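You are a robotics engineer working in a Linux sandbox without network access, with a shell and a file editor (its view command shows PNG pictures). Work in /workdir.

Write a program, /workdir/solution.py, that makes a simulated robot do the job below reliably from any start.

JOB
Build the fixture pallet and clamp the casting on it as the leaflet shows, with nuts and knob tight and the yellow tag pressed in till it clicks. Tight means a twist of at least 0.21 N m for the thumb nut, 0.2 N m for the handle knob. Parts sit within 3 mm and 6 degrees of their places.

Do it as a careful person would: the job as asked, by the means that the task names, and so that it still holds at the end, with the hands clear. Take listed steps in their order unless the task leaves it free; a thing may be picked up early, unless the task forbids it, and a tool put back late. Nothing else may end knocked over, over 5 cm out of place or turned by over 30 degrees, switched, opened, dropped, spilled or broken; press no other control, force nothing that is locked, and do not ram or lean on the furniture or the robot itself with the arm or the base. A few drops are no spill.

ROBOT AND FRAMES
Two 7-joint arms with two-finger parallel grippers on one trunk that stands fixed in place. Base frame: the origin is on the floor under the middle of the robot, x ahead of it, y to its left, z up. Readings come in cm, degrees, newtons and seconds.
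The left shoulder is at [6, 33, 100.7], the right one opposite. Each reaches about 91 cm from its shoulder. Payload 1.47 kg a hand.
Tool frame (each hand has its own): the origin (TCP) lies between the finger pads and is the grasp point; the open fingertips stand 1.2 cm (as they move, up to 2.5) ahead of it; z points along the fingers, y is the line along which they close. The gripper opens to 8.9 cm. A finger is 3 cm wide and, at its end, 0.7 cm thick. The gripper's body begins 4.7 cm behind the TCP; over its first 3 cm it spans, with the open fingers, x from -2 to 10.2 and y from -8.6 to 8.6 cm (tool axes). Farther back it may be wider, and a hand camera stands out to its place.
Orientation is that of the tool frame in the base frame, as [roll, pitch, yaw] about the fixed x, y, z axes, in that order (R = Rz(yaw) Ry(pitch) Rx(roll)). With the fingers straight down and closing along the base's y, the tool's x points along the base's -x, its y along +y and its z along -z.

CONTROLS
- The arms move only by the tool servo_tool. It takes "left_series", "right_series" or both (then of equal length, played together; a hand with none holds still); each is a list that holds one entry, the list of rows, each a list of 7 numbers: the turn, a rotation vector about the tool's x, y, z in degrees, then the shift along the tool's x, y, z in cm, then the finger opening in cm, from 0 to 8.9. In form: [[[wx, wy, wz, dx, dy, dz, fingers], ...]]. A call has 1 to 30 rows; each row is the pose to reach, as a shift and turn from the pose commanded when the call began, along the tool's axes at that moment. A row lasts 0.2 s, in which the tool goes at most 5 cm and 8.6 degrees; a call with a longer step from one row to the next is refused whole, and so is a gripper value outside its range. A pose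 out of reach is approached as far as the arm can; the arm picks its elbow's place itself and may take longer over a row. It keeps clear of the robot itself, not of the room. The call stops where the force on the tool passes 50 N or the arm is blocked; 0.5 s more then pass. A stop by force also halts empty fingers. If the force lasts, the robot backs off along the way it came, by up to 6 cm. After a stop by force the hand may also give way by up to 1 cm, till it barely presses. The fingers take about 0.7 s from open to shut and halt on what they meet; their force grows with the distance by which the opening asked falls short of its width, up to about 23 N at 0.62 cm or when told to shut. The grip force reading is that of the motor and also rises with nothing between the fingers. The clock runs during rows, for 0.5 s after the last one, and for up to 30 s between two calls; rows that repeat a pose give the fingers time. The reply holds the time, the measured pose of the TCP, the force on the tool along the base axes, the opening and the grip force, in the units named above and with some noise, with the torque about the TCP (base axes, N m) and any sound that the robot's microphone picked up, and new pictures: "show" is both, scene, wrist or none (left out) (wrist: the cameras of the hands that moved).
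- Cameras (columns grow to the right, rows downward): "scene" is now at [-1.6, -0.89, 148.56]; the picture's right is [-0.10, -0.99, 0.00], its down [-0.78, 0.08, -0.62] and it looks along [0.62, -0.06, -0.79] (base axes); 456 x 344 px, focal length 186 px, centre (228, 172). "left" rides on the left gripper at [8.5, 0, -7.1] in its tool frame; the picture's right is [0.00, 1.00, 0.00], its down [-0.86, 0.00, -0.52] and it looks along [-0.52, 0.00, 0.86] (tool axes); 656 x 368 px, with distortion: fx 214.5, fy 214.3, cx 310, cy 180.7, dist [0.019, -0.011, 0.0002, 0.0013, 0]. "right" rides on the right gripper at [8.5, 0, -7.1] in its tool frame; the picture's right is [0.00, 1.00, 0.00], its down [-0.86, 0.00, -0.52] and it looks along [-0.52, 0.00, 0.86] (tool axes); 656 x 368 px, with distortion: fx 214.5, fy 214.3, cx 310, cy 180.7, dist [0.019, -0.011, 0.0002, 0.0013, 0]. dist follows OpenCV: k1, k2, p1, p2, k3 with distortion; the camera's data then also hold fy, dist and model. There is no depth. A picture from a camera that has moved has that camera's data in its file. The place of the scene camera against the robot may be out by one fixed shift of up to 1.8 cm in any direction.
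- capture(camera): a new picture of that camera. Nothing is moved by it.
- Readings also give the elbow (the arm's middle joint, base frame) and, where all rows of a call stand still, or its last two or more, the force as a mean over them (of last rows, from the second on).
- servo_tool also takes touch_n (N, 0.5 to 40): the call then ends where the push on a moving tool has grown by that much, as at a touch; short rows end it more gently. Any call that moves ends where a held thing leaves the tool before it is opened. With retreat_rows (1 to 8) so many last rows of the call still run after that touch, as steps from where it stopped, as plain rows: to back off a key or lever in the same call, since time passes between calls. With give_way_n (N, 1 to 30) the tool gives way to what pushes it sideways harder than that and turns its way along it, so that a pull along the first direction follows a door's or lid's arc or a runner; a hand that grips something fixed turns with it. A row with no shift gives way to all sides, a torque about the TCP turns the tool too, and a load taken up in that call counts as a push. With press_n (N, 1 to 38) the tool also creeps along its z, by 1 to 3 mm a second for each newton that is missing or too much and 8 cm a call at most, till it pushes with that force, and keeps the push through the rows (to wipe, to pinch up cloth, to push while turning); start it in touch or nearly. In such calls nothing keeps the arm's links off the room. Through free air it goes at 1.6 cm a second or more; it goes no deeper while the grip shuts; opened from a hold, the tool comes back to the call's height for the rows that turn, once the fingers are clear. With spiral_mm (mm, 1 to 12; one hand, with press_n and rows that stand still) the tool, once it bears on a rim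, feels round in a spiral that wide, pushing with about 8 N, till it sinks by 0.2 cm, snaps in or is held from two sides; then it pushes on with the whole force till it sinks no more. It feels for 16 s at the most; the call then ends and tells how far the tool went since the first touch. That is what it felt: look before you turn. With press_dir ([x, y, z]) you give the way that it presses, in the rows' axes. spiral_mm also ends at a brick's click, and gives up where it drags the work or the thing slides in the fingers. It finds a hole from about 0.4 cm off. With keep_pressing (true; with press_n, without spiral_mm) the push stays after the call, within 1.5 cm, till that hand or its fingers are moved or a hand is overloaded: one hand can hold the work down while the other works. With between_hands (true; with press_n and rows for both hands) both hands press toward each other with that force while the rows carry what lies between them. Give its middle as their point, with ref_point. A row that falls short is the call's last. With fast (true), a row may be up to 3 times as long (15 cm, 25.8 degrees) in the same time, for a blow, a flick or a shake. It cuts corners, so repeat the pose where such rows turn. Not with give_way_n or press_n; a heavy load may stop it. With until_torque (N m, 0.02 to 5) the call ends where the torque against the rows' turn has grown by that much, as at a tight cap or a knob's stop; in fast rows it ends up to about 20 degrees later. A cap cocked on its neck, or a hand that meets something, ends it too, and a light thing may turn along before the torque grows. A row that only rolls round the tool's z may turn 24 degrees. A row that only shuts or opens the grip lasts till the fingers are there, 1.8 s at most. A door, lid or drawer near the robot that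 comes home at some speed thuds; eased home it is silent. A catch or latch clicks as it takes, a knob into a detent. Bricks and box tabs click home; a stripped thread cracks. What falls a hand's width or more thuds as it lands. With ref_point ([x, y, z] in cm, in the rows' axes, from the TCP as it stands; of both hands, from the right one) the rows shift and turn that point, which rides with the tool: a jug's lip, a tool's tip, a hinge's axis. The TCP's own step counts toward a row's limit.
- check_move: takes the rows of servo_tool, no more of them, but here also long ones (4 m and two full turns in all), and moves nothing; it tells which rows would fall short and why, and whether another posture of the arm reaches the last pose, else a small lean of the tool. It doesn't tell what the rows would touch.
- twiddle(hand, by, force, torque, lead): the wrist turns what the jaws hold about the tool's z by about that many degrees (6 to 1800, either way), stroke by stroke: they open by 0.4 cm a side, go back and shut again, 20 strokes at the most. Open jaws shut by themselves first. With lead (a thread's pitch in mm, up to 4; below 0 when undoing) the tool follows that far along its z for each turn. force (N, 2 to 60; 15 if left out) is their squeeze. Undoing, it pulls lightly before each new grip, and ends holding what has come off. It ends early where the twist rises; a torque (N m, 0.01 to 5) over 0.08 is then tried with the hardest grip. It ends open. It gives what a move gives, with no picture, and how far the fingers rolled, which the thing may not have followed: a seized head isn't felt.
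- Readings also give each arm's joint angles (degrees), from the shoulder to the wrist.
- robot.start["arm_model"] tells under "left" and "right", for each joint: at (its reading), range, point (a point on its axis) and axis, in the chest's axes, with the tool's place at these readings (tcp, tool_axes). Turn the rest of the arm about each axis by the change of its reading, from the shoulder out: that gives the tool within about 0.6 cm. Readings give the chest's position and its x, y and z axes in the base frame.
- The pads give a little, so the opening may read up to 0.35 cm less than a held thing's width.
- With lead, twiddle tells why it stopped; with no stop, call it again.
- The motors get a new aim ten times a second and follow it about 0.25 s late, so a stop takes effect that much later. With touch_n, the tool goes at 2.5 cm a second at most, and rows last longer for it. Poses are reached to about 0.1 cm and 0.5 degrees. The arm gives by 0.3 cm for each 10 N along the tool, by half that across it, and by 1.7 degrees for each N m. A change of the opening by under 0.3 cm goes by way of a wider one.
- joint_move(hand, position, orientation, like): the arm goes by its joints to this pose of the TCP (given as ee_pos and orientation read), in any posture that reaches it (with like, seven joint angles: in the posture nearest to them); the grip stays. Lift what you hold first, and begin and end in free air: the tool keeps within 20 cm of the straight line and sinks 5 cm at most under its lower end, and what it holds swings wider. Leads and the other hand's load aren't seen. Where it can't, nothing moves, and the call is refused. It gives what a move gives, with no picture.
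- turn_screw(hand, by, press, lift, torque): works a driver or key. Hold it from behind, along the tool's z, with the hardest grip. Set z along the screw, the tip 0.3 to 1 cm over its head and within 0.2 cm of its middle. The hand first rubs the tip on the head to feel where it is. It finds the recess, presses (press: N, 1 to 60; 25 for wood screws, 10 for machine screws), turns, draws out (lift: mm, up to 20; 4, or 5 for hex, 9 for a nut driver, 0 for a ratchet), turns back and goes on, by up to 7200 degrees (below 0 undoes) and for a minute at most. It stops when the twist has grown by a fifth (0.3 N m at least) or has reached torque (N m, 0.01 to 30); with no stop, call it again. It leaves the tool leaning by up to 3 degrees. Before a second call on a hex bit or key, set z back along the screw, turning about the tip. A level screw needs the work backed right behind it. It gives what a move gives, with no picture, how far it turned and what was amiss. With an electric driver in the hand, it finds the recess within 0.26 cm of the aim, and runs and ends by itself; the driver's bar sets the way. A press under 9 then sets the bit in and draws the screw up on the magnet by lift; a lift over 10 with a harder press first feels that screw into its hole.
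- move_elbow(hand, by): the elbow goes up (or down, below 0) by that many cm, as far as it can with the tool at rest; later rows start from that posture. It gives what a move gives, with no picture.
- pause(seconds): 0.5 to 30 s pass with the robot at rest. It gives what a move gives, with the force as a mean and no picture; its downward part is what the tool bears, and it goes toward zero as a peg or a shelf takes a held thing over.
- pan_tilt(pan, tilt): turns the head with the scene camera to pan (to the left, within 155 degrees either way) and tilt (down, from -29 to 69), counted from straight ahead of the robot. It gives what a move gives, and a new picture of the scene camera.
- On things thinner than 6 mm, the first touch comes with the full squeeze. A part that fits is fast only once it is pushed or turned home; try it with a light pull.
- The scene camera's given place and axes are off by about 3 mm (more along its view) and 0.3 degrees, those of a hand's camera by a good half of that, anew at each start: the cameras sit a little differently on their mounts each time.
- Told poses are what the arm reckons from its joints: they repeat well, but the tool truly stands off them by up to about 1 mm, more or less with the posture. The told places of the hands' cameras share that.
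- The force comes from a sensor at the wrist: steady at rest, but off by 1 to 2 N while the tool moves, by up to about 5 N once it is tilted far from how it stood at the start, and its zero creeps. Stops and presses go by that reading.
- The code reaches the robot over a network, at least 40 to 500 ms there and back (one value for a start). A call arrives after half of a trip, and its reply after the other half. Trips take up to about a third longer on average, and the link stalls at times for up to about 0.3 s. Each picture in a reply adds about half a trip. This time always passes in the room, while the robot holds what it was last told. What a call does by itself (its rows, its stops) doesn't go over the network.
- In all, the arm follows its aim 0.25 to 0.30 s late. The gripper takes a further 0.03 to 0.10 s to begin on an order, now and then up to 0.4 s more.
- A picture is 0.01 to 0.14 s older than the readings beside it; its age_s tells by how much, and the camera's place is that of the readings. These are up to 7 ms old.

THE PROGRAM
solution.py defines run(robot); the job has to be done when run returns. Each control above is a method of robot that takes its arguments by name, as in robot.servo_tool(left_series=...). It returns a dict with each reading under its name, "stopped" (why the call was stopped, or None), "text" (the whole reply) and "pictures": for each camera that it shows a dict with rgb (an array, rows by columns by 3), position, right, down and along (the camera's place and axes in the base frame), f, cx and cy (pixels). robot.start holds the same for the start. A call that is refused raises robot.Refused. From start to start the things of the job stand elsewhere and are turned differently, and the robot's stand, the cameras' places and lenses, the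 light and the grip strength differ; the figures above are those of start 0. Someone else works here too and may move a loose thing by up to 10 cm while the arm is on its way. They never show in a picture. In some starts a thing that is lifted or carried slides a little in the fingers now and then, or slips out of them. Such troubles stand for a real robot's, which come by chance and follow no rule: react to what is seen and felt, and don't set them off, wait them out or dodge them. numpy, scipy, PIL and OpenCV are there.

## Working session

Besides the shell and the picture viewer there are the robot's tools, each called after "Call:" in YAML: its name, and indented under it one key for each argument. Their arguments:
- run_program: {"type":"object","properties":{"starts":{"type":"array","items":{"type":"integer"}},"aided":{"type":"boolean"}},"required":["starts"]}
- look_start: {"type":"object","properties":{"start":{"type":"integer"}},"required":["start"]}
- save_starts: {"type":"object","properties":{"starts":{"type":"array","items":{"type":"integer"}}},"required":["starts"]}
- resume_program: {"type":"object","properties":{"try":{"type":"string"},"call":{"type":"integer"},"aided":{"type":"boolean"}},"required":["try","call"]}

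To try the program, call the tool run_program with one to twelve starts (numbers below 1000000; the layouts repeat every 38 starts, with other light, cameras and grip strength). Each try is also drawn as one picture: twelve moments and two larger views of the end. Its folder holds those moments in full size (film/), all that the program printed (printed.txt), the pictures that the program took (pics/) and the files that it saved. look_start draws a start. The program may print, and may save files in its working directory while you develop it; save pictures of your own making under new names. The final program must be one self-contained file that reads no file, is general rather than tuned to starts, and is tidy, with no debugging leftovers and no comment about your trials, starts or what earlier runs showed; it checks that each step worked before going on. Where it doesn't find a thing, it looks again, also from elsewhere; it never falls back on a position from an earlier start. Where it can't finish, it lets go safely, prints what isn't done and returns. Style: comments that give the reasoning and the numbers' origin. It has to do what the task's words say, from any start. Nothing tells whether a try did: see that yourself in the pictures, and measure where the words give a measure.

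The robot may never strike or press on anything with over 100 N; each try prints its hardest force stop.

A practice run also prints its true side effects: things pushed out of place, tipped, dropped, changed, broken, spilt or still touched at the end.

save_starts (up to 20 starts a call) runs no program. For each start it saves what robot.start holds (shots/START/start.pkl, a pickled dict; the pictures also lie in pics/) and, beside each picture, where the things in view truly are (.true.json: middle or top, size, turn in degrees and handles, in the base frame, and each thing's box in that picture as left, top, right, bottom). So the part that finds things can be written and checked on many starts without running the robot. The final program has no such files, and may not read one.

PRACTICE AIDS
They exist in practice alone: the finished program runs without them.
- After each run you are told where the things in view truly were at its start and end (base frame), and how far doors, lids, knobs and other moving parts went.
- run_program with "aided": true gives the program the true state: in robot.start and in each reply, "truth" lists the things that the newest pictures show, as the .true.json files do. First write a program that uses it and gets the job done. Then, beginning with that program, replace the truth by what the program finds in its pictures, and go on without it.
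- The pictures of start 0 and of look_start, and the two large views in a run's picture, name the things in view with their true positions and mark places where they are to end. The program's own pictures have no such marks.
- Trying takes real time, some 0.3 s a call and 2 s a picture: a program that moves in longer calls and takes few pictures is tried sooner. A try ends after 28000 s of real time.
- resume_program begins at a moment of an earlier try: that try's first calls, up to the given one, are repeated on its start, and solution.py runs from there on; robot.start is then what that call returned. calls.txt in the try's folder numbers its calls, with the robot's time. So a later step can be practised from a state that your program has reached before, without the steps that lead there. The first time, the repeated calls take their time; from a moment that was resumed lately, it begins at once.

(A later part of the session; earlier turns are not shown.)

```bash
cd /workdir/dev; cat ../src/1_base.py; grep -n "floor(" ../src/*.py
```

```text
"""Builds the fixture pallet and clamps the casting on it, in the leaflet's order.

Lengths are in cm, angles in degrees and forces in N. A pose is a 4 x 4 matrix in the base frame.
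"""
import contextlib
import functools
import itertools
import re

import cv2
import numpy as np
from scipy.optimize import least_squares
from scipy.spatial.transform import Rotation, Slerp

# ---------------------------------------------------------------- geometry

X, Y, Z = np.eye(3)
TABLE = 74.0                        # height of the table top
CAMERA = np.array([8.5, 0, -7.1])   # a hand's camera in its tool frame
RANDOM = np.random.default_rng(0)


def unit(v):
    return v / (np.linalg.norm(v, axis=-1, keepdims=True) + 1e-9)


def turn(vector):
    """The rotation matrix (or matrices) for a rotation vector in degrees."""
    return Rotation.from_rotvec(vector, degrees=True).as_matrix()


def turn_of(matrix):
    return Rotation.from_matrix(matrix).as_rotvec(degrees=True)


def pose(place=(0, 0, 0), axes=np.eye(3)):
    """One pose, or a stack of them if places or axes are stacked."""
    place, axes = np.asarray(place, float), np.asarray(axes, float)
    T = np.zeros(np.broadcast_shapes(place.shape[:-1], axes.shape[:-2]) + (4, 4))
    T[..., :3, :3], T[..., :3, 3], T[..., 3, 3] = axes, place, 1
    return T


def spin(axis, degrees):
    """A pose that only turns."""
    return pose(axes=turn(np.multiply.outer(degrees, axis)))


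def inverse(T):
    return np.linalg.inv(T)


def apply(T, points):
    return np.asarray(points) @ np.swapaxes(T[..., :3, :3], -1, -2) + T[..., None, :3, 3]


def angle(a, b):
    return np.degrees(np.arccos(np.clip(np.sum(unit(a) * unit(b), -1), -1, 1)))


def bearing(v):
    return np.degrees(np.arctan2(v[..., 1], v[..., 0]))


def wrap(degrees, period=360):
    return (degrees + period / 2) % period - period / 2


def align(a, b):
    """The shortest rotation vector that takes direction a to b."""
    return unit(np.cross(a, b)) * angle(a, b)[..., None]


def grid(*axes):
    return np.stack(np.meshgrid(*axes, indexing='ij'), -1).reshape(-1, len(axes))


def span(low, high, step):
    return np.linspace(low, high, int(np.ceil((high - low) / step)) + 1)


def box_points(low, high, step):
    """Points on the faces of a box."""
    points = grid(*[span(a, b, step) for a, b in zip(low, high)])
    return points[(np.isclose(points, low) | np.isclose(points, high)).any(1)]


def circle(radius, z, count, x=0, y=0):
    a = np.arange(count) * 2 * np.pi / count
    return np.c_[x + radius * np.cos(a), y + radius * np.sin(a), np.full(count, z)]


def fingertip(opening):
    """How far the fingertips stand ahead of the TCP: they swing on links 5.5 long, from 2.5 to 1.2."""
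    return np.sqrt(5.5 ** 2 - ((opening - 1.7) / 2) ** 2) - 3.0


def gripper_boxes(opening):
    """The hand as boxes (low corner, high corner) in the tool frame, as the other hand's camera shows it."""
    g, t = opening / 2, fingertip(opening)
    finger = [((-1.2, g, t - 0.5), (1.2, g + 0.7, t)),              # the pad's end has cut corners
              ((-1.6, g, t - 1.1), (1.6, g + 0.7, t - 0.4)),
              ((-1.6, g, t - 4.4), (1.6, g + 1.25, t - 1.1)),
              ((-1.7, g, t - 5.6), (1.7, g + 2.7, t - 4.0)),        # knuckle and links
              ((-1.9, min(g, 1.5), -7.0), (1.9, g + 4.3, t - 5.6))]
    mirrored = [((a[0], -b[1], a[2]), (b[0], -a[1], b[2])) for a, b in finger]
    body = [((-2.3, -5.2, -7.7), (2.3, 5.2, -4.7)),
            ((-3.7, -5.2, -15.0), (3.7, 5.2, -7.7)),
            ((-6.0, -2.5, -15.0), (-3.7, 2.5, -8.4)),               # connector
            ((3.7, -2.5, -14.0), (6.8, 2.5, -9.2)),                 # bracket
            ((6.8, -2.4, -12.3), (11.2, 2.4, -6.5)),                # camera
            ((-4.6, -4.6, -30.0), (4.6, 4.6, -15.0))]               # wrist
    return np.array(finger + mirrored + body)

../src/5_find.py:58:        self.places[:, 2] = world.floor(self.places, CASTING) + 0.4
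../src/5_find.py:115:    def floor(self, points, shape=None):
../src/5_find.py:136:        gap = (apply(poses, shape.surface)[..., 2] - (ground.top(inner, 0) if ground else self.floor(inner, shape))).min(-1)
../src/5_find.py:236:        return place[2] < PLATE and self.floor(place + (eye - place) * (PLATE - place[2]) / (eye[2] - place[2]), CASTING) == PLATE
../src/5_find.py:241:        clear = self.on_table(poses[:, None, :3, 3]) & (points[..., 2] > self.floor(points, shape) - 0.1)
../src/5_find.py:255:        low = apply(poses, shape.surface[::4])[..., 2].min(1) < np.maximum(self.floor(poses[:, :3, 3], shape), PLATE) + 1
../src/5_find.py:291:        edge = np.ptp(self.floor(apply(thing.pose, thing.shape.surface * 1.35))) > 0.5
../src/5_find.py:339:            return doubt + 0.2 * (self.floor(T[:3, 3], CASTING) > PLATE - 1)
../src/5_find.py:352:        places[:, 2] = self.floor(places, shape)
../src/7_plan.py:220:        places[:, 2] = world.floor(places)
../src/7_plan.py:223:        good = world.on_table(places, size + 2) & (places[:, 2] < PLATE - 1) & (np.ptp(world.floor(rims), axis=1) < 0.1)
../src/7_plan.py:306:        inside, floor = apply(thing.pose, self.shape.inside), world.floor(thing.place, self.shape)
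../src/7_plan.py:317:            if (obstacles.top(way, 0) < way[..., 2]).all() and world.on_table(there.place, 3) and world.floor(there.place) == floor:
../src/8_job.py:595:        things = [thing for thing in things if thing.pose is not None and world.floor(thing.place) > PLATE - 1][:1] or things
```

```bash
cd /workdir; ls; wc -l src/*; sed -n 300,420p src/5_find.py
```

```text
dev
pics
runs
shots
solution.py
src
start0
   114 src/1_base.py
   128 src/2_shapes.py
   261 src/3_vision.py
    84 src/4_world.py
   478 src/5_find.py
   235 src/6_arm.py
   322 src/7_plan.py
   704 src/8_job.py
  2326 total
        poses = poses[np.argsort(-merit(shape, poses, views, 1.5, 2))]
        starts = [thing.pose] + list(poses[:3])
        T, score = max((self.refine(shape, start, views, 0.3, ground) for start in starts), key=lambda r: r[1])
        score -= self.doubt(shape, T, views)
        off_rest = angle(abs(T[2, :3]), np.eye(3)) if shape is FINGER else \
            [abs(angle(T[:3, 2], Z) - angle(axes[:, 2], Z)) for axes, _ in RESTS[shape]]
        if score > thing.merit + 0.1 * (min(off_rest) < 16):        # hardly a lean
            thing.pose, thing.merit, thing.leaning = T, score, True

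    def caught(self, views):
        """The casting, if it has come down on the studs or with its hole over the spigot: no map of heights tells how."""
        middle = self.on_pallet((0, 0, 8))
        views = nearest(views, middle) or views
        poses = pose(middle + RANDOM.normal(0, 2.5, (60000, 3)), turn(RANDOM.normal(0, 15, (60000, 3)) * (1, 1, 0)))
        T, score = fit(CASTING, poses[merit(CASTING, poses, views, 3, 4).argmax()], views, (1, 1, 1, 5, 5, 5), rounds=12)
        return Thing(CASTING, T, score - 0.1)

    def remember(self, views):
        """Keeps the first survey, and where the parts stood of those kinds that were all seen clearly."""
        self.comparison = Comparison(self, views)
        self.first_places = {shape: np.array([thing.place for thing in self.loose(shape)]) for shape in RESTS
                             if all(thing.merit > 0.8 * SURE[shape] for thing in self.loose(shape))}

    def unchanged(self, shape, points, views):
        """How surely nothing has come to the points since the first survey, which showed no such part there."""
        places = self.first_places.get(shape)
        # If one of them has turned out not to be there, the true one may have been overlooked.
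        if places is None or any(s is shape and np.linalg.norm(places - p, axis=1).min() < 1 for s, p in self.blanks):
            return np.zeros(len(points))
        elsewhere = np.linalg.norm(points[:, None, :2] - places[:, :2], axis=2).min(1) > shape.radius + 1
        return elsewhere * (1 - self.comparison.novelty(points, views))

    def doubt(self, shape, T, views):
        """What speaks against a part at T: an earlier look in vain, or that the place looks as it always did."""
        blanks = sum(s is shape and np.linalg.norm(p - T[:3, 3]) < 3 for s, p in self.blanks)
        doubt = 0.15 * min(blanks, 0.5 if shape.colour in BRIGHT else 3)        # a bright colour leaves little doubt
        x, y, _ = (inverse(self.pallet) @ T)[:3, 3]
        doubt += 0.25 * (lying_bar(shape, T[None]) and abs(x - 13.5) < 1.5 and abs(y) < 6)      # the base's tan end looks like one
        if not self.comparison:     # parts get onto the pallet only by falling
            return doubt + 0.2 * (self.floor(T[:3, 3], CASTING) > PLATE - 1)
        return doubt + 0.5 * max(self.unchanged(shape, apply(T, shape.inside), views).mean() - 0.3, 0)

    def search(self, shape, views, others, near=None, radius=14, rests=None, count=3, ground=None):
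        """Candidates for a part, best first, from a sweep over the ways it can rest at every free place.

        Given the ground, it is a sweep over the ways it can lie askew across an edge or another part.
        """
        step = 1.0 if shape is BLOCK or ground and shape in (SPIGOT, CASTING) else 0.6
        places = apply(self.pallet, grid(span(-25, 32, step), span(-60, 60, step), [TABLE - PLATE]))
        places = places[self.on_table(places) & (near is None or np.linalg.norm(places[:, :2] - near[:2], axis=1) < radius)]
        if shape is not CASTING:        # its middle is a hole
            places = places[self.unchanged(shape, places, views) < 0.6]
        places[:, 2] = self.floor(places, shape)
        if ground:
            places = places[ground.top(places, round(shape.radius)) > places[:, 2] + 0.4]
        found = []
        for axes, period in rests or RESTS[shape]:
            middles = places - Z * (shape.surface @ axes.T)[:, 2].min()
            if self.rack is not None and axes is UPRIGHT and shape in (WASHER, SLEEVE, POST, TAG, DATUM):
                fixtures = self.on_rack(RACK_PINS if shape in (WASHER, SLEEVE) else RACK_HOLES)
                middles = np.vstack([middles, self.settled(shape, pose(fixtures))[:, :3, 3]])
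            yaws = np.arange(0, period, min(20, 50 / shape.radius)) if period and shape is not CASTING else [0]
            # Where every turn has to be tried, only the likelier places can be afforded.
            middles = middles[promising(shape, middles, views, 2000 if len(yaws) > 1 else None)]
            poses = np.concatenate([slumped(shape, middles, yaw, axes, ground) if ground else pose(middles, turn(Z * yaw) @ axes)
                                    for yaw in yaws])
            poses = poses[self.possible(shape, poses, others)] if len(poses) else poses
            if not len(poses):
                continue
            poses = poses[np.argsort(-merit(shape, poses, views, 3, 4))[:1500]]
            poses = poses[np.argsort(-merit(shape, poses, views, 1.5, 2))]
            left = count
            while len(poses) and left > 0:
                thing = Thing(shape, *self.work_out(shape, poses[0], views, ground, period == 360))
                doubt = self.doubt(shape, thing.pose, views)
                thing.merit -= doubt + 0.15 * (shape is POST and axes is INVERTED)      # a fall hardly ever ends so
                thing.leaning = bool(ground)
                possible = self.possible(shape, thing.pose[None], others)[0]
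                found += [thing] if possible else []
                left -= 1 if possible and doubt < 0.1 else 0.25
                poses = poses[np.linalg.norm(poses[:, :2, 3] - poses[0, :2, 3], axis=1) > 1.5]
        return sorted(found, key=lambda thing: -thing.merit)

    def identify(self, wanted, views, near=None, radius=14):
        """Gives poses to the wanted things, as far as the views show them.

        Parts that are easily told go first, since each takes its place from the rest. Standing posts hide much,
        so they come early; lying ones are hard to see and come late.
        """
        for thing in wanted:
            thing.pose, thing.merit, thing.checked, thing.perched = None, 0.0, 0, False
        order = [CASTING], [BLOCK], [SPIGOT], [PILLAR], [SLEEVE], [WASHER], [DATUM], [POST], [FINGER], [NUT, TAG], [POST], [KNOB]
        for i, kinds in enumerate(order):
            early = kinds in order[i + 1:]
            group = [thing for thing in wanted if thing.shape in kinds and thing.pose is None]
            if not group:
                continue
            others = self.others()
            shapes = [shape for shape in kinds if any(thing.shape is shape for thing in group)]
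            self.hide(views, [] if CASTING in kinds else others)      # it is too big to be hidden
            found = []
            for stage in ['upright'] + ([] if early else ['fallen', 'leaning', 'askew']):
                ground = Obstacles(self.heights()) if stage in ('leaning', 'askew') else None
                for shape in shapes:
                    rests = {'upright': RESTS[shape][:1], 'fallen': RESTS[shape][1:], 'askew': FLATTEST.get(shape)}.get(stage)
                    if rests:
                        found += self.search(shape, views, others, near, radius, rests, len(group) + 2, ground)
                if stage == 'askew' and CASTING in kinds:
                    found.append(self.caught(views))
                for thing in apart(found)[:len(group) + 1] if stage == 'leaning' else []:
                    if thing.shape.radius < 3 and thing.merit > -0.1 and not self.sure(thing):
                        for twin in [Thing(shape, thing.pose, -1.0) for shape in shapes if shape is not thing.shape] + [thing]:
                            self.lean(twin, views, ground)
                            found.append(twin)
                best = apart(found, [thing.shape for thing in group])
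                if sum(self.sure(t) or stage == 'leaning' and t.merit > 0.85 * SURE[t.shape] for t in best) == len(group):
                    break
            for thing in group:
                mine = next((t for t in best if t.shape is thing.shape and t.merit > (0.9 if early else 0.45) * SURE[t.shape]), None)
                if mine:
                    best.remove(mine)
```

```bash
cd /workdir; cat src/8_job.py
```

```text
# ---------------------------------------------------------------- the leaflet's steps

class Step:
    """One part to fit: its seat in the pallet's frame, and how far above the seat it first meets its bush or stud."""

    def __init__(self, shape, guide, bottom, yaw=0.0, hole=0.0):
        self.shape, self.entry = shape, guide[2] - bottom
        self.seat = pose((guide[0], guide[1], bottom - shape.low)) @ spin(Z, yaw) @ pose((-hole, 0, 0))
        self.screwed = shape in (NUT, KNOB)
        self.lift = max(self.entry, CLAMP_STUDS[0, 2] - bottom) + SLIDE     # it has to get over the clamp studs
        self.drop = 0.35 if shape is WASHER else 0.0        # the pads reach below a washer


# Each part's bottom is the top of the one under it. The far posts go first, while the near ones are not yet in the way.
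STEPS = ([Step(POST, bush, -1.1) for bush in BUSHES[:4]]
         + [Step(TAG, BUSHES[5], -0.6), Step(DATUM, BUSHES[4], -1.1)]
         + [Step(PILLAR, CENTRE_STUD, 0), Step(SPIGOT, CENTRE_STUD, 4.6), Step(NUT, CENTRE_STUD, 7.5)]
         + [Step(BLOCK, HANDLE_STUD, TONGUE, 90), Step(KNOB, HANDLE_STUD, TONGUE + 2.2)]
         + [Step(SLEEVE, stud, 0) for stud in CLAMP_STUDS]
         + [Step(CASTING, CENTRE_STUD, 5.5, 90)]
         + [Step(FINGER, stud, 8.9, bearing(-stud), -1.1) for stud in CLAMP_STUDS]
         + [Step(WASHER, stud, 9.9) for stud in CLAMP_STUDS]
         + [Step(NUT, stud, 10.4) for stud in CLAMP_STUDS])

# The survey: each camera's x and y from the pallet's middle, and the tool's lean and roll. The pictures overlap all
# over the table and show the pallet from three sides for the calibration.
SURVEY = {'left': [(-5, 46, 0, 0), (5, 44, 25, 0), (-5, 26, 0, 0), (6, 14, 20, 0), (-4, 2, 0, -80), (-4, 8, 0, 70),
                   (-10, 34, 0, 50), (-14, 42, 0, -20), (5, 34, 25, 0)],
          'right': [(-5, -50, 0, 0), (6, -50, 25, 0), (6, -33, 25, 0), (-5, -32, 0, 0), (-16, -42, 0, -50), (-5, -24, 0, 50),
                    (7, -14, 25, 0), (-6, -6, 0, -70), (-6, 0, 0, 80)]}
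SIGHT = np.array([-0.515, 0, 0.857])    # where a hand's camera looks, in the tool frame
PITCH = 0.11                            # of the threads, as the nuts were seen to sink
TIGHT, TWIST = 0.21, 0.3                # N m: what is asked, and what is aimed at


class Job:
    def __init__(self, robot):
        self.robot, self.world, self.sounds = robot, None, []
        self.arms = {side: Arm(robot, side, self.sounds) for side in SIDES}
        self.at_seat = None     # the part that has been brought to the present step's seat

    # ---------------------------------------------------------------- getting about

    def obstacles(self, *without):
        return Obstacles(self.world.heights(without))

    def lifts(self, arm, tools):
        """A part is carried low, since it bounces and rolls far if it falls from high; unless another one is missing."""
        if not arm.held:
            return self.obstacles().lifts(tools, arm.opening)
        missing = sum(thing.pose is None for thing in self.world.things) > 1
        return self.obstacles().lifts(tools, arm.opening, apply(arm.hold, arm.held.shape.surface[::3]), 9 if missing else 2)

    def above(self, arm, tool):
        """The pose over tool from which the hand, with what it holds, can travel freely."""
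        return raised(tool, self.lifts(arm, tool[None])[0])

    def travel(self, arm, goal, **options):
        """Takes a hand up, across and down to goal, once the other hand is out of the way."""
        for other in self.arms.values():
            if other is not arm and difference(other.at, PARKED[other.side])[0] > 3:
                self.park(other)
        if not arm.held and max(abs(arm.joints[[0, 2]])) > 95 and difference(arm.at, goal)[0] > 10:
            self.park(arm)
        self.fly(arm, goal, **options)
        if difference(arm.at, goal)[0] > 1:     # a joint has got to its end
            self.park(arm)
            self.fly(arm, goal, **options)

    def fly(self, arm, goal, **options):
        way = arm.way_to(goal)
        if arm.held:
            way[1:-1, 2, 3] = way[[0, -1], 2, 3].min()
        need = way[:, 2, 3] + self.lifts(arm, way)
        # The way climbs gently and has a single crest, so that cutting its corners costs no clearance.
        along = np.linalg.norm(way[:, :2, 3] - way[0, :2, 3], axis=1)
        need = (need - (1.2 if arm.held else 0.6) * abs(along[:, None] - along)).max(1)
        way[:, 2, 3] = np.minimum(np.maximum.accumulate(need), np.maximum.accumulate(need[::-1])[::-1])
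        pace, swing = (1, 8) if not arm.held else (0.55, 4.5) if arm.held.shape is CASTING else (0.65, 8)
        legs = [paced(leg, step * pace, swing) for leg, step in (([arm.at, way[0]], 3), (way, 4.5), ([way[-1], goal], 2.5))]
        arm.aim = arm.at
        # The last pose is held for a row: a picture is older than its readings.
        if follow({arm: np.concatenate(legs + [[goal]])}, **options)['stopped']:
            self.still_held(arm)
            raise Mishap(f'the {arm.side} hand was stopped on its way')

    def withdraw(self, arm):
        """Straight up into free air."""
        arm.line(self.above(arm, arm.aim))

    def park(self, arm):
        self.fly(arm, PARKED[arm.side])
        arm.relax()

    # ---------------------------------------------------------------- looking

    def sweep(self, pallet):
        """Both cameras' pictures of the whole table, from 29 cm above it."""
        views = {side: [] for side in SIDES}
        for stations in zip(*SURVEY.values()):
            paths = {}
            for (side, arm), (x, y, lean, roll) in zip(self.arms.items(), stations):
                eye = np.r_[pallet[:2, 3] + (x, y), 103]
                axes = reaching(side, eye, lean, roll)
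                goals = pose(eye - axes @ CAMERA - np.outer(np.arange(30), unit((eye - SHOULDERS[side]) * (1, 1, 0))), axes)
                goal = goals[np.argmax(posture(side, goals)[0] < 62)]       # drawn in till it is within reach
                arm.aim, paths[arm] = arm.at, np.concatenate([paced(arm.way_to(goal)), [goal]])
            follow(paths, show='wrist')
            for side, arm in self.arms.items():
                views[side].append(arm.view())
        return views

    def survey(self):
        """Finds the pallet, the cameras' true mounts, the rack, the leaflet and the parts."""
        follow({arm: paced(arm.way_to(PARKED[side])) for side, arm in self.arms.items()})
        for pan in (0, 12, -12):
            scene = View(self.robot.pan_tilt(pan=pan, tilt=48)['pictures']['scene'])
            rough = rough_pallet(scene)
            if rough is not None:
                views = self.sweep(rough)
                pallet, errors, sightings = calibrate(views, rough)
                if sightings >= 6:
                    break
        else:
            raise Mishap('the pallet is not to be seen')
        scene.told[:3, 3] += pallet[:3, 3] - rough[:3, 3]
        for side, arm in self.arms.items():
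            arm.mount, arm.error = views[side][0].mount, errors[side]
            arm.read(arm.reply)
            for view in views[side]:
                view.told[:3, 3] -= arm.error
        views = views['left'] + views['right']
        self.world = World(pallet)
        self.world.find_rack(views)
        self.world.find_leaflet(views, scene)
        self.world.identify(self.world.things, views)
        self.world.remember(views)
        note('survey', pallet[:3, 3], bearing(pallet[:3, 0]), errors, sightings, self.world)  # dev

    def survey_again(self):
        for arm in self.arms.values():
            self.park(arm)
        # Each time from a little elsewhere, in case something was hidden.
        views = sum(self.sweep(pose(RANDOM.uniform((-4, -5, 0), (0, 5, 0))) @ self.world.pallet).values(), [])
        self.world.find_rack(views)
        self.world.identify([thing for thing in self.world.loose() if thing is not self.at_seat and not thing.perched], views)
        note('survey again', self.world)  # dev

    def look_at(self, place, seen=(), distance=17):
        """A picture of a place, from a side that differs from those already seen."""
        choices, obstacles = [], self.obstacles()
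        lean, roll = grid((0, 20, 40), np.arange(-150, 151, 30)).T
        for side, arm in self.arms.items():
            axes = reaching(side, place, lean, roll)
            tools = pose(place - axes @ (CAMERA + distance * SIGHT), axes)
            tools = raised(tools, obstacles.lifts(tools, OPEN))
            eyes = apply(tools, [CAMERA])[:, 0]
            far, turned = difference(tools, arm.at)
            cost = strain(side, tools, obstacles) + far / 25 + turned / 180 + np.linalg.norm(eyes - place, axis=1) / 8 \
                + np.interp(angle(eyes - place, Z), (10, 25, 35, 70), (2, 0, 0, 3))      # slanting views tell most
            cost += 4 * ramp(-np.min([angle(eyes - place, v.eye - place) for v in seen] + [np.full(len(eyes), 90)], 0), -45, 0)
            sight = place + (eyes - place)[:, None] * np.linspace(0.25, 0.9, 12)[:, None]
            cost += 3 * (sight[..., 2] < obstacles.top(sight, 0.8)).any(1)
            choices.append((cost.min(), side, tools[cost.argmin()]))
        cost, side, tool = min(choices, key=lambda choice: choice[0])
        if not np.isfinite(cost):
            raise Mishap('a place is out of sight')
        self.travel(self.arms[side], tool, show='wrist')
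        return self.arms[side].view()

    def seek(self, thing, place, views=()):
        """Looks for a thing that was moved or dropped near place; if it isn't there, all over the table."""
        views = [*views, self.look_at(place, views, 27)]
        self.world.identify([thing], views, place, 16)
        for _ in range(2):      # one picture doesn't tell which way up it lies
            note('seek', thing)  # dev
            seen = thing.merit > 0.7 * SURE[thing.shape]
            views.append(self.look_at(thing.place if seen else place, views, 19 if seen else 27))
            self.world.identify([thing], views, place, 16)
            note('sought', thing)  # dev
            [snap(f'sought {thing.merit:.2f}', thing.shape, thing.pose, v) for v in views[-2:] if thing.pose is not None]  # dev
            if seen and thing.merit > 0.75 * SURE[thing.shape]:
                return
        if thing.merit < 0.75 * SURE[thing.shape]:
            self.survey_again()

    def confirm(self, thing, view):
        """Corrects a thing's pose from a close picture; one in doubt is also seen from another side."""
        world, shape, place = self.world, thing.shape, thing.place
        world.hide([view], world.others(thing))
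        T, score = world.refine(shape, thing.pose, [view], 0.25)
        snap(f'look {score:.2f} was {thing.merit:.2f} {T[:3, 3] - place}', shape, T, view)  # dev
        stayed = np.linalg.norm(T[:3, 3] - place) < 0.7 and score > max(0.5 * thing.merit, 0.2)
        if stayed and (thing.checked or T[2, 2] > 0.999 and world.sure(Thing(shape, T, score + 0.08))):
            thing.pose, thing.checked = thing.pose if thing.leaning else T, 1
        else:
            views, before = [view, self.look_at(place, [view])], thing.checked
            world.identify([thing], views, place, 3)
            note('second look', thing)  # dev
            [snap(f'second {thing.merit:.2f}', shape, thing.pose, v) for v in views if thing.pose is not None]  # dev
            if thing.merit > 0.55 * SURE[shape]:
                thing.checked = 1 + before * (np.linalg.norm(thing.place - place) < 0.7)
            else:
                world.blanks.append((shape, place))
                self.seek(thing, place, views)
        self.notice(view, thing)

    def notice(self, view, known):
        """Follows up other loose things that the picture no longer shows where they were."""
        world = self.world
        for thing in world.others(known):
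            if thing.placed or thing.perched or thing.shape is CASTING or np.linalg.norm(view.eye - thing.place) > 28:
                continue
            world.hide([view], world.others(thing))
            if view.sees(apply(thing.pose, thing.shape.surface[::5])).all() and \
                    world.refine(thing.shape, thing.pose, [view], 0.2)[1] < 0.3 * thing.merit:
                found = world.search(thing.shape, [view], world.others(thing), thing.place, 12, count=1)
                note('notice', thing, found[:1])  # dev
                if found and found[0].merit > 0.9 * SURE[thing.shape]:
                    thing.pose, thing.merit, thing.leaning, thing.checked = found[0].pose, found[0].merit, False, 0

    def check_hold(self, arm, view):
        """Notices if the part has slid down or swung between the pads.

        The pose that it was gripped in is known better than one picture can tell, so only a clear change counts.
        """
        shape, start = arm.held.shape, arm.at @ arm.hold
        level = unit(np.cross(arm.at[:3, 1], Z))
        axes = np.transpose([level, arm.at[:3, 1], np.cross(level, arm.at[:3, 1])])
        to_beat = max(fit(shape, start, [view], (0.06, 0.04, 0.08, 0, 1.5, 0), axes, 5, held=True)[1], 0.15) + 0.2
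        slide, swing = grid(span(0, min(SLIDE, 2 * shape.radius), 0.25), np.arange(-30, 31, 5)).T
        poses = pose(arm.at[:3, 3]) @ spin(axes[:, 1], swing) @ pose(-arm.at[:3, 3]) @ raised(start, -slide)
        T, score = max((fit(shape, T, [view], (0.1, 0, 0.15, 0, 3, 0), axes, 6, held=True)
                        for T in poses[np.argsort(-merit(shape, poses, [view], 1.5, held=True))[:3]]), key=lambda r: r[1])
        pixels = np.hypot(*np.subtract(view.project(shape.surface, T), view.project(shape.surface, start))[:2]).max()
        snap(f'hold {to_beat - 0.2:.2f} other {score:.2f} {(T - start)[:3, 3] @ axes} {turn_of(T[:3, :3] @ start[:3, :3].T) @ axes[:, 1]:.0f} px {pixels:.0f}', shape, start, view, T)  # dev
        if score > to_beat and pixels > 3:
            note('slide')  # dev
            arm.hold = inverse(arm.at) @ T

    def bush_offset(self, view, seat):
        """The arm's error at this posture, from how the bushes near the seat appear shifted."""
        shifts, weights = [np.zeros(3)], [0.1]
        for k, u, v in sight_bushes(view, self.world.pallet, 0.4):
            bush, ray = self.world.on_pallet(BUSHES[k]), view.pose[:3, :3] @ inverse(view.K) @ (u, v, 1)
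            shifts.append(view.eye + ray * (bush[2] - view.eye[2]) / ray[2] - bush)
            weights.append(1 / (1 + np.linalg.norm((bush - seat[:3, 3])[:2]) / 3))
            note('  bush', k, shifts[-1], weights[-1])  # dev
        return np.average(shifts, 0, weights)

    # ---------------------------------------------------------------- taking and putting

    def fetch(self, planner, things):
        """Picks up the best of the things; returns the plan that it was picked up for."""
        looked = None
        for _ in range(9):
            things = [thing for thing in things if thing.pose is not None]
            if not things:
< truncated lines 261-420 >
...rue
        self.let_go(arm)

    def insert(self, arm, step, seat):
        """Lowers the held part into its bush or onto its stud; tells whether it was felt to go all the way."""
        height = self.poise(arm, seat, step.entry + 1)[2, 3]
        # A nut gets only as far as the thread's start, 0.15 to 0.5 past the stud's tip.
        home = step.entry - 0.15 if step.screwed else 0.22
        left = arm.lower(height + step.drop, 5, height + step.entry)
        note(f'  insert left {left:.2f} of {step.entry:.2f}', (arm.at - seat @ inverse(arm.hold))[:2, 3], arm.force)  # dev
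        self.still_held(arm)
        if left > home:
            guided = arm.feel_round()
            left = arm.lower(height + step.drop, 8)
            note(f'  spiral {guided} left {left:.2f}', (arm.at - seat @ inverse(arm.hold))[:2, 3], arm.force)  # dev
            self.still_held(arm)
            if not (guided or step.screwed or left + step.drop < step.entry - 0.35):
                raise Mishap(f'the {step.shape.name} does not go in')
        return left <= home

    def snapped(self):
        return self.sounds[-1:] == ['snap']

    def click(self, tag):
        """Presses on the tag's top till it is heard to snap in. In a grip, it rather slides between the pads."""
        for force in (12, 20, 28):
            cost, arm, tool = touching(tag.place[None] + TAG.high * Z, self.obstacles(tag), self.arms)
            if not self.snapped() and np.isfinite(cost):
                self.press(arm, tool, force)
                note('  press', force, self.sounds, arm.at[2, 3] - tool[2, 3])  # dev
                self.let_go(arm)
        if not self.snapped():
            raise Mishap('the tag does not click')

    # ---------------------------------------------------------------- screwing

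    def start_thread(self, arm):
        """Turns the held nut with a light push till a pull shows that the thread has caught."""
        obstacles = self.obstacles()
        for _ in range(4):
            middle = (arm.at @ arm.hold)[:3, 3]
            arc = pose(middle) @ spin(Z, -np.arange(10, 201, 10)) @ pose(-middle) @ arm.aim
            free = strain(arm.side, arc, obstacles) + obstacles.cost(arc, arm.width) < LAST_RESORT
            degrees = max(10 * np.argmin(np.r_[free, False]), 50)
            arm.line(raised(arm.aim, -0.2))         # 4 N, by the arm's give
            turned, _ = arm.swivel(middle, degrees, PITCH * degrees / 360, until_torque=0.15)
            arm.line(raised(arm.aim, 0.2))
            before = arm.at[2, 3]
            arm.line(raised(arm.aim, 0.3))
            note(f'  thread turned {turned:.0f} rise {arm.at[2, 3] - before:.2f}', arm.force)  # dev
            self.still_held(arm)
            if arm.at[2, 3] - before < 0.17:
                arm.line(raised(arm.aim, -0.3))
                return
            arm.swivel(middle, -turned)
            arm.lower(arm.at[2, 3] - 1, 4, arm.at[2, 3] - 0.3)
            arm.feel_round()
            arm.line(raised(arm.aim, 0.1))
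            arm.lower(arm.at[2, 3] - 1, 4, arm.at[2, 3] - 0.3)
        raise Mishap(f'the {arm.held.shape.name} does not take the thread')

    def screwing_grip(self, thing, seat):
        """The hand, its pose at the seat and the stroke that turn a nut fastest."""
        holds, _, costs = grips(thing.shape)
        poses = variants(thing.shape, seat)
        centred = np.linalg.norm(np.cross(holds[:, :3, 3] - Z * np.mean(HANDLES[thing.shape][0][2:]), holds[:, :3, 2]), axis=1) < 0.6
        table = handling(thing.shape, poses, self.obstacles(thing), 1.5, centred)
        stroke = 15 * room_to_turn(table)
        straight = (holds[:, 2, 2] < -0.999) & (abs(holds[:, 0, 3]) < 0.01)
        seconds = 360 * (0.4 / np.where(straight, 24, 8) + 4 / np.maximum(stroke, 1))       # for one turn
        far = np.array([difference(seat, arm.at)[0] for arm in self.arms.values()])
        cost = seconds / 8 + 0.3 * table + 2 * costs + far[:, None, None] / 25
        k, p, g = np.unravel_index(cost.argmin(), cost.shape)
        if not np.isfinite(cost.min()) or stroke[k, p, g] < 30:
            raise Mishap(f'there is no room to turn the {thing.shape.name}')
        return self.arms[SIDES[k]], poses[p] @ holds[g], stroke[k, p, g]

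    def pull_up(self, arm, middle, degrees):
        """Grips a seated nut anew and turns it in steps of 3 degrees; returns the twists, read at rest after each.

        The twist rises by 0.011 N m a degree. If the pads slip, it peaks every 30 degrees as they pass the head's corners.
        """
        idle, twists = arm.twist(middle), []        # the sensor's zero depends on how the hand leans
        arm.grip(0)
        while len(twists) < min(degrees, 39) // 3 and sum(twist > TWIST for twist in twists) < 2:
            arm.swivel(middle, 3)
            twists.append(arm.twist(middle) - idle)
        note('  pull up', np.array(twists), arm.force, arm.reply[arm.side + '_grip_force'])  # dev
        return twists

    def tighten(self, thing, seat):
        """Runs a nut down its thread, stroke by stroke, till it is tight."""
        middle, width = thing.place.copy(), HANDLES[thing.shape][0][1]
        arm, tool, degrees = self.screwing_grip(thing, pose((*middle[:2], seat[2, 3])))
        tool_height = tool[2, 3] - seat[2, 3]       # over the nut's middle
        note('screwing', arm.side, degrees, angle(tool[:3, 2], -Z))  # dev
        opening = arm.opening = width + 2 * CLEARANCE + 0.1
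        over = raised(tool, middle[2] - seat[2, 3] + 2)
        self.travel(arm, over)
        arm.settle(over)
        if arm.lower(middle[2] + tool_height + 0.08, 7) > 0.3:
            raise Mishap(f'the fingers met something on the way to the {thing.shape.name}')
        arm.aim = pose((*tool[:2, 3], arm.aim[2, 3]), tool[:3, :3])
        start, twists = arm.aim, [0, 0]
        for total in range(0, 14 * 360, degrees):       # the longest thread has 10 turns
            arm.grip(0)
            if abs(arm.gap - width) > 0.35:
                raise Mishap(f'the {thing.shape.name} is not on its stud')
            if not total:       # in case the thread has yet to catch
                arm.line(raised(arm.aim, -0.15))
            turned, stopped = arm.swivel(middle, degrees, until_torque=0.12)
            note(f'  stroke {turned:.0f} {stopped}', arm.force, arm.torque)  # dev
            arm.grip(opening)
            arm.swivel(middle, -turned)
            thing.pose = raised(thing.pose, -min(PITCH * turned / 360, thing.place[2] - seat[2, 3]))
            start[2, 3] = thing.place[2] + tool_height + 0.05
            if stopped or difference(arm.at, start)[0] > 0.25:
                arm.settle(start)
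            if stopped:
                more = self.pull_up(arm, middle, degrees)
                twists = sorted(twists + more)
                # The second highest reading counts, since a single one may be the sensor's noise.
                if twists[-2] > TIGHT + 0.04 or len(twists) > 50 and twists[-2] > TIGHT / 2:
                    if twists[-2] < TIGHT:
                        print(f'The pads slip on the {thing.shape.name} at {twists[-2]:.2f} N m; it may not be tight.')
                    thing.pose = seat
                    return self.let_go(arm)
                arm.grip(opening)
                arm.swivel(middle, -3 * len(more))
        arm.grip(0)     # it has not taken the thread, so it is lifted off again
        arm.held, arm.hold, thing.pose = thing, inverse(arm.at) @ thing.pose, None
        raise Mishap(f'the {thing.shape.name} does not get tight')

    # ---------------------------------------------------------------- the job

    def inspect(self, step, seat, view, felt):
        """Makes sure from pictures that the part is on its seat, or a nut on its stud; if not, it counts as loose again.

        The pictures tell heights only to 0.5 cm. So if it was felt to go home, it takes more to doubt that.
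        """
        world, shape, thing, views = self.world, step.shape, self.at_seat, [view]
        reckoned, thing.pose = thing.pose, None
        while True:
            world.hide(views, [other for other in world.others() if other.place[2] > seat[2, 3]
                               or np.linalg.norm((other.place - seat[:3, 3])[:2]) > 3])
            reach = (0.06, 0.06, 0.2, 0, 0, 0 if shape.round else 3)
            T, score = max((fit(shape, raised(seat, up), views, reach, rounds=6) for up in span(0, step.entry, 0.8)),
                           key=lambda result: result[1] - (0.15 if felt else 0.03) * (result[0][2, 3] > seat[2, 3] + 0.5))
            proud = T[2, 3] > seat[2, 3] + 0.5
            snap(f'seated {score:.2f} {(T - seat)[:3, 3]} {difference(T, seat)[1]:.1f} felt {felt}', shape, T, views[-1], seat)  # dev
            if len(views) == 2 or felt and not proud and score > 0.55 * SURE[shape]:
                break
            views.append(self.look_at(seat[:3, 3], views))
        self.at_seat = None
        if score > (0.8 if felt and proud else 0.4) * SURE[shape]:
            if proud and not step.screwed or shape is TAG and not (felt or self.snapped()):
                thing.pose, thing.perched = T, True
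                return
        elif felt:
            world.identify([thing], views, seat[:3, 3], 12)
            if thing.merit > 0.9 * SURE[shape] and np.linalg.norm((thing.place - seat[:3, 3])[:2]) > 1:
                return
        else:
            self.seek(thing, seat[:3, 3], views)
            if thing.pose is not None:
                return
        self.at_seat, thing.pose = thing, reckoned

    def bring(self, step, seat):
        """Fetches a part for the step, puts it on its seat and lets go; a nut is left with its thread caught."""
        world, planner = self.world, Planner(self.world, self.arms, step.shape, step)
        things = world.loose(step.shape)
        if all(thing.pose is None for thing in things):
            self.survey_again()
        # One that has fallen on the pallet goes first.
        things = [thing for thing in things if thing.pose is not None and world.floor(thing.place) > PLATE - 1][:1] or things
        for _ in range(5):
            plan = self.fetch(planner, things)
            if plan.final:
                break
            self.set_down(plan)
            things = [plan.thing]
        else:
            raise Mishap(f'the {step.shape.name} does not come to lie well')
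        arm, thing, goal = self.arms[plan.side], plan.thing, raised(plan.goal, -step.drop)
        view = self.carry(arm, goal, 7.5 if step.shape is CASTING else step.entry + SLIDE)
        if step.shape in (POST, TAG, DATUM):
            goal = pose(self.bush_offset(view, goal)) @ goal
        self.at_seat, thing.pose = thing, None
        felt = self.insert(arm, step, goal)
        if step.screwed:
            self.start_thread(arm)
            thing.pose, arm.held = pose((*(arm.at @ arm.hold)[:2, 3], seat[2, 3] + step.entry - 0.4)), None
            arm.grip(arm.gap + 2 * CLEARANCE + 0.1)
            return
        if step.shape is TAG:
            arm.lower(arm.at[2, 3] - 1.2, 10)
        thing.pose = seat
        self.let_go(arm, show='wrist')
        self.inspect(step, seat, arm.view(), felt or step.shape is TAG)
        if not self.at_seat:
            raise Mishap(f'the {step.shape.name} is not on its seat')

    def fit_part(self, step):
        """One step of the leaflet. After a mishap at the seat it first sees how far the part got."""
        seat = self.world.pallet @ step.seat
        if self.at_seat:
            if self.at_seat.pose is None:       # it slipped from the fingers there
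                self.at_seat.pose = raised(seat, (step.entry - 0.3) * step.screwed)
            self.inspect(step, seat, self.look_at(seat[:3, 3]), False)
        if not self.at_seat:
            if step.shape in (SLEEVE, CASTING):
                self.clear_round()
            self.bring(step, seat)
        if step.screwed:
            self.tighten(self.at_seat, seat)
        if step.shape is TAG:
            self.click(self.at_seat)
        self.at_seat.placed, self.at_seat = True, None

    def free_hands(self):
        """The hands go up and put down what they hold. Returns what has to be looked for, and where."""
        doubtful = []
        for arm in self.arms.values():
            arm.aim, thing = arm.at, arm.held
            if not thing and arm.opening == 0:
                self.let_go(arm)
            self.withdraw(arm)
            if thing and arm.gap > 0.4:
                arm.width, self.at_seat = float(arm.gap), None
                self.put_aside(arm)
            if thing and thing is not self.at_seat:
                doubtful.append((thing, np.r_[arm.at[:2, 3], TABLE + 2]))
            arm.held = None
            arm.grip(OPEN)
        return doubtful

    def put_aside(self, arm):
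        """Sets the held part down in the attitude that it has, on the handiest free spot."""
        thing, now = arm.held, arm.at @ arm.hold
        spots = np.reshape(Planner(self.world, self.arms, thing.shape).spots(thing, 20)[0], (-1, 1, 3))
        goals = pose(spots, turn(np.outer(np.arange(0, 360, 30), Z)) @ now[:3, :3]).reshape(-1, 4, 4)
        goals = self.world.settled(thing.shape, goals)
        tools, obstacles = goals @ inverse(arm.hold), self.obstacles()
        cost = strain(arm.side, tools, obstacles) + strain(arm.side, raised(tools, 12)) \
            + np.dot((1 / 30, 1 / 180), difference(tools, arm.at)) + np.minimum(obstacles.cost(tools, arm.width), LAST_RESORT)
        self.set_down(Plan(0, thing, arm.side, now, 0, goals[cost.argmin()], False))

    def insist(self, step):
        for attempt in range(7):
            try:
                if attempt:
                    for thing, place in self.free_hands():
                        self.seek(thing, place)
                if attempt == 3:        # something that was moved unseen may be in the way
                    self.survey_again()
                return self.fit_part(step)
            except (Mishap, self.robot.Refused) as mishap:
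                print(f'{step.shape.name}: {mishap}')
                note('MISHAP', mishap)  # dev
        raise Mishap(f'the {step.shape.name} could not be fitted')

    def leave(self):
        for _ in range(3):
            with contextlib.suppress(Mishap, self.robot.Refused):
                if any(arm.opening < OPEN for arm in self.arms.values()):
                    self.free_hands()
                for arm in self.arms.values():
                    self.fly(arm, PARKED[arm.side])
                return


def run(robot):
    job, left = Job(robot), list(STEPS)
    begin(job, left)  # dev
    try:
        job.survey()
        while left:
            checkpoint(job, left[0])  # dev
            job.insist(left[0])
            left.pop(0)
    except (Mishap, robot.Refused) as mishap:
        print(f'Stopped: {mishap}. Not done:', ', '.join(step.shape.name for step in left))
    if job.world:
        job.leave()
```

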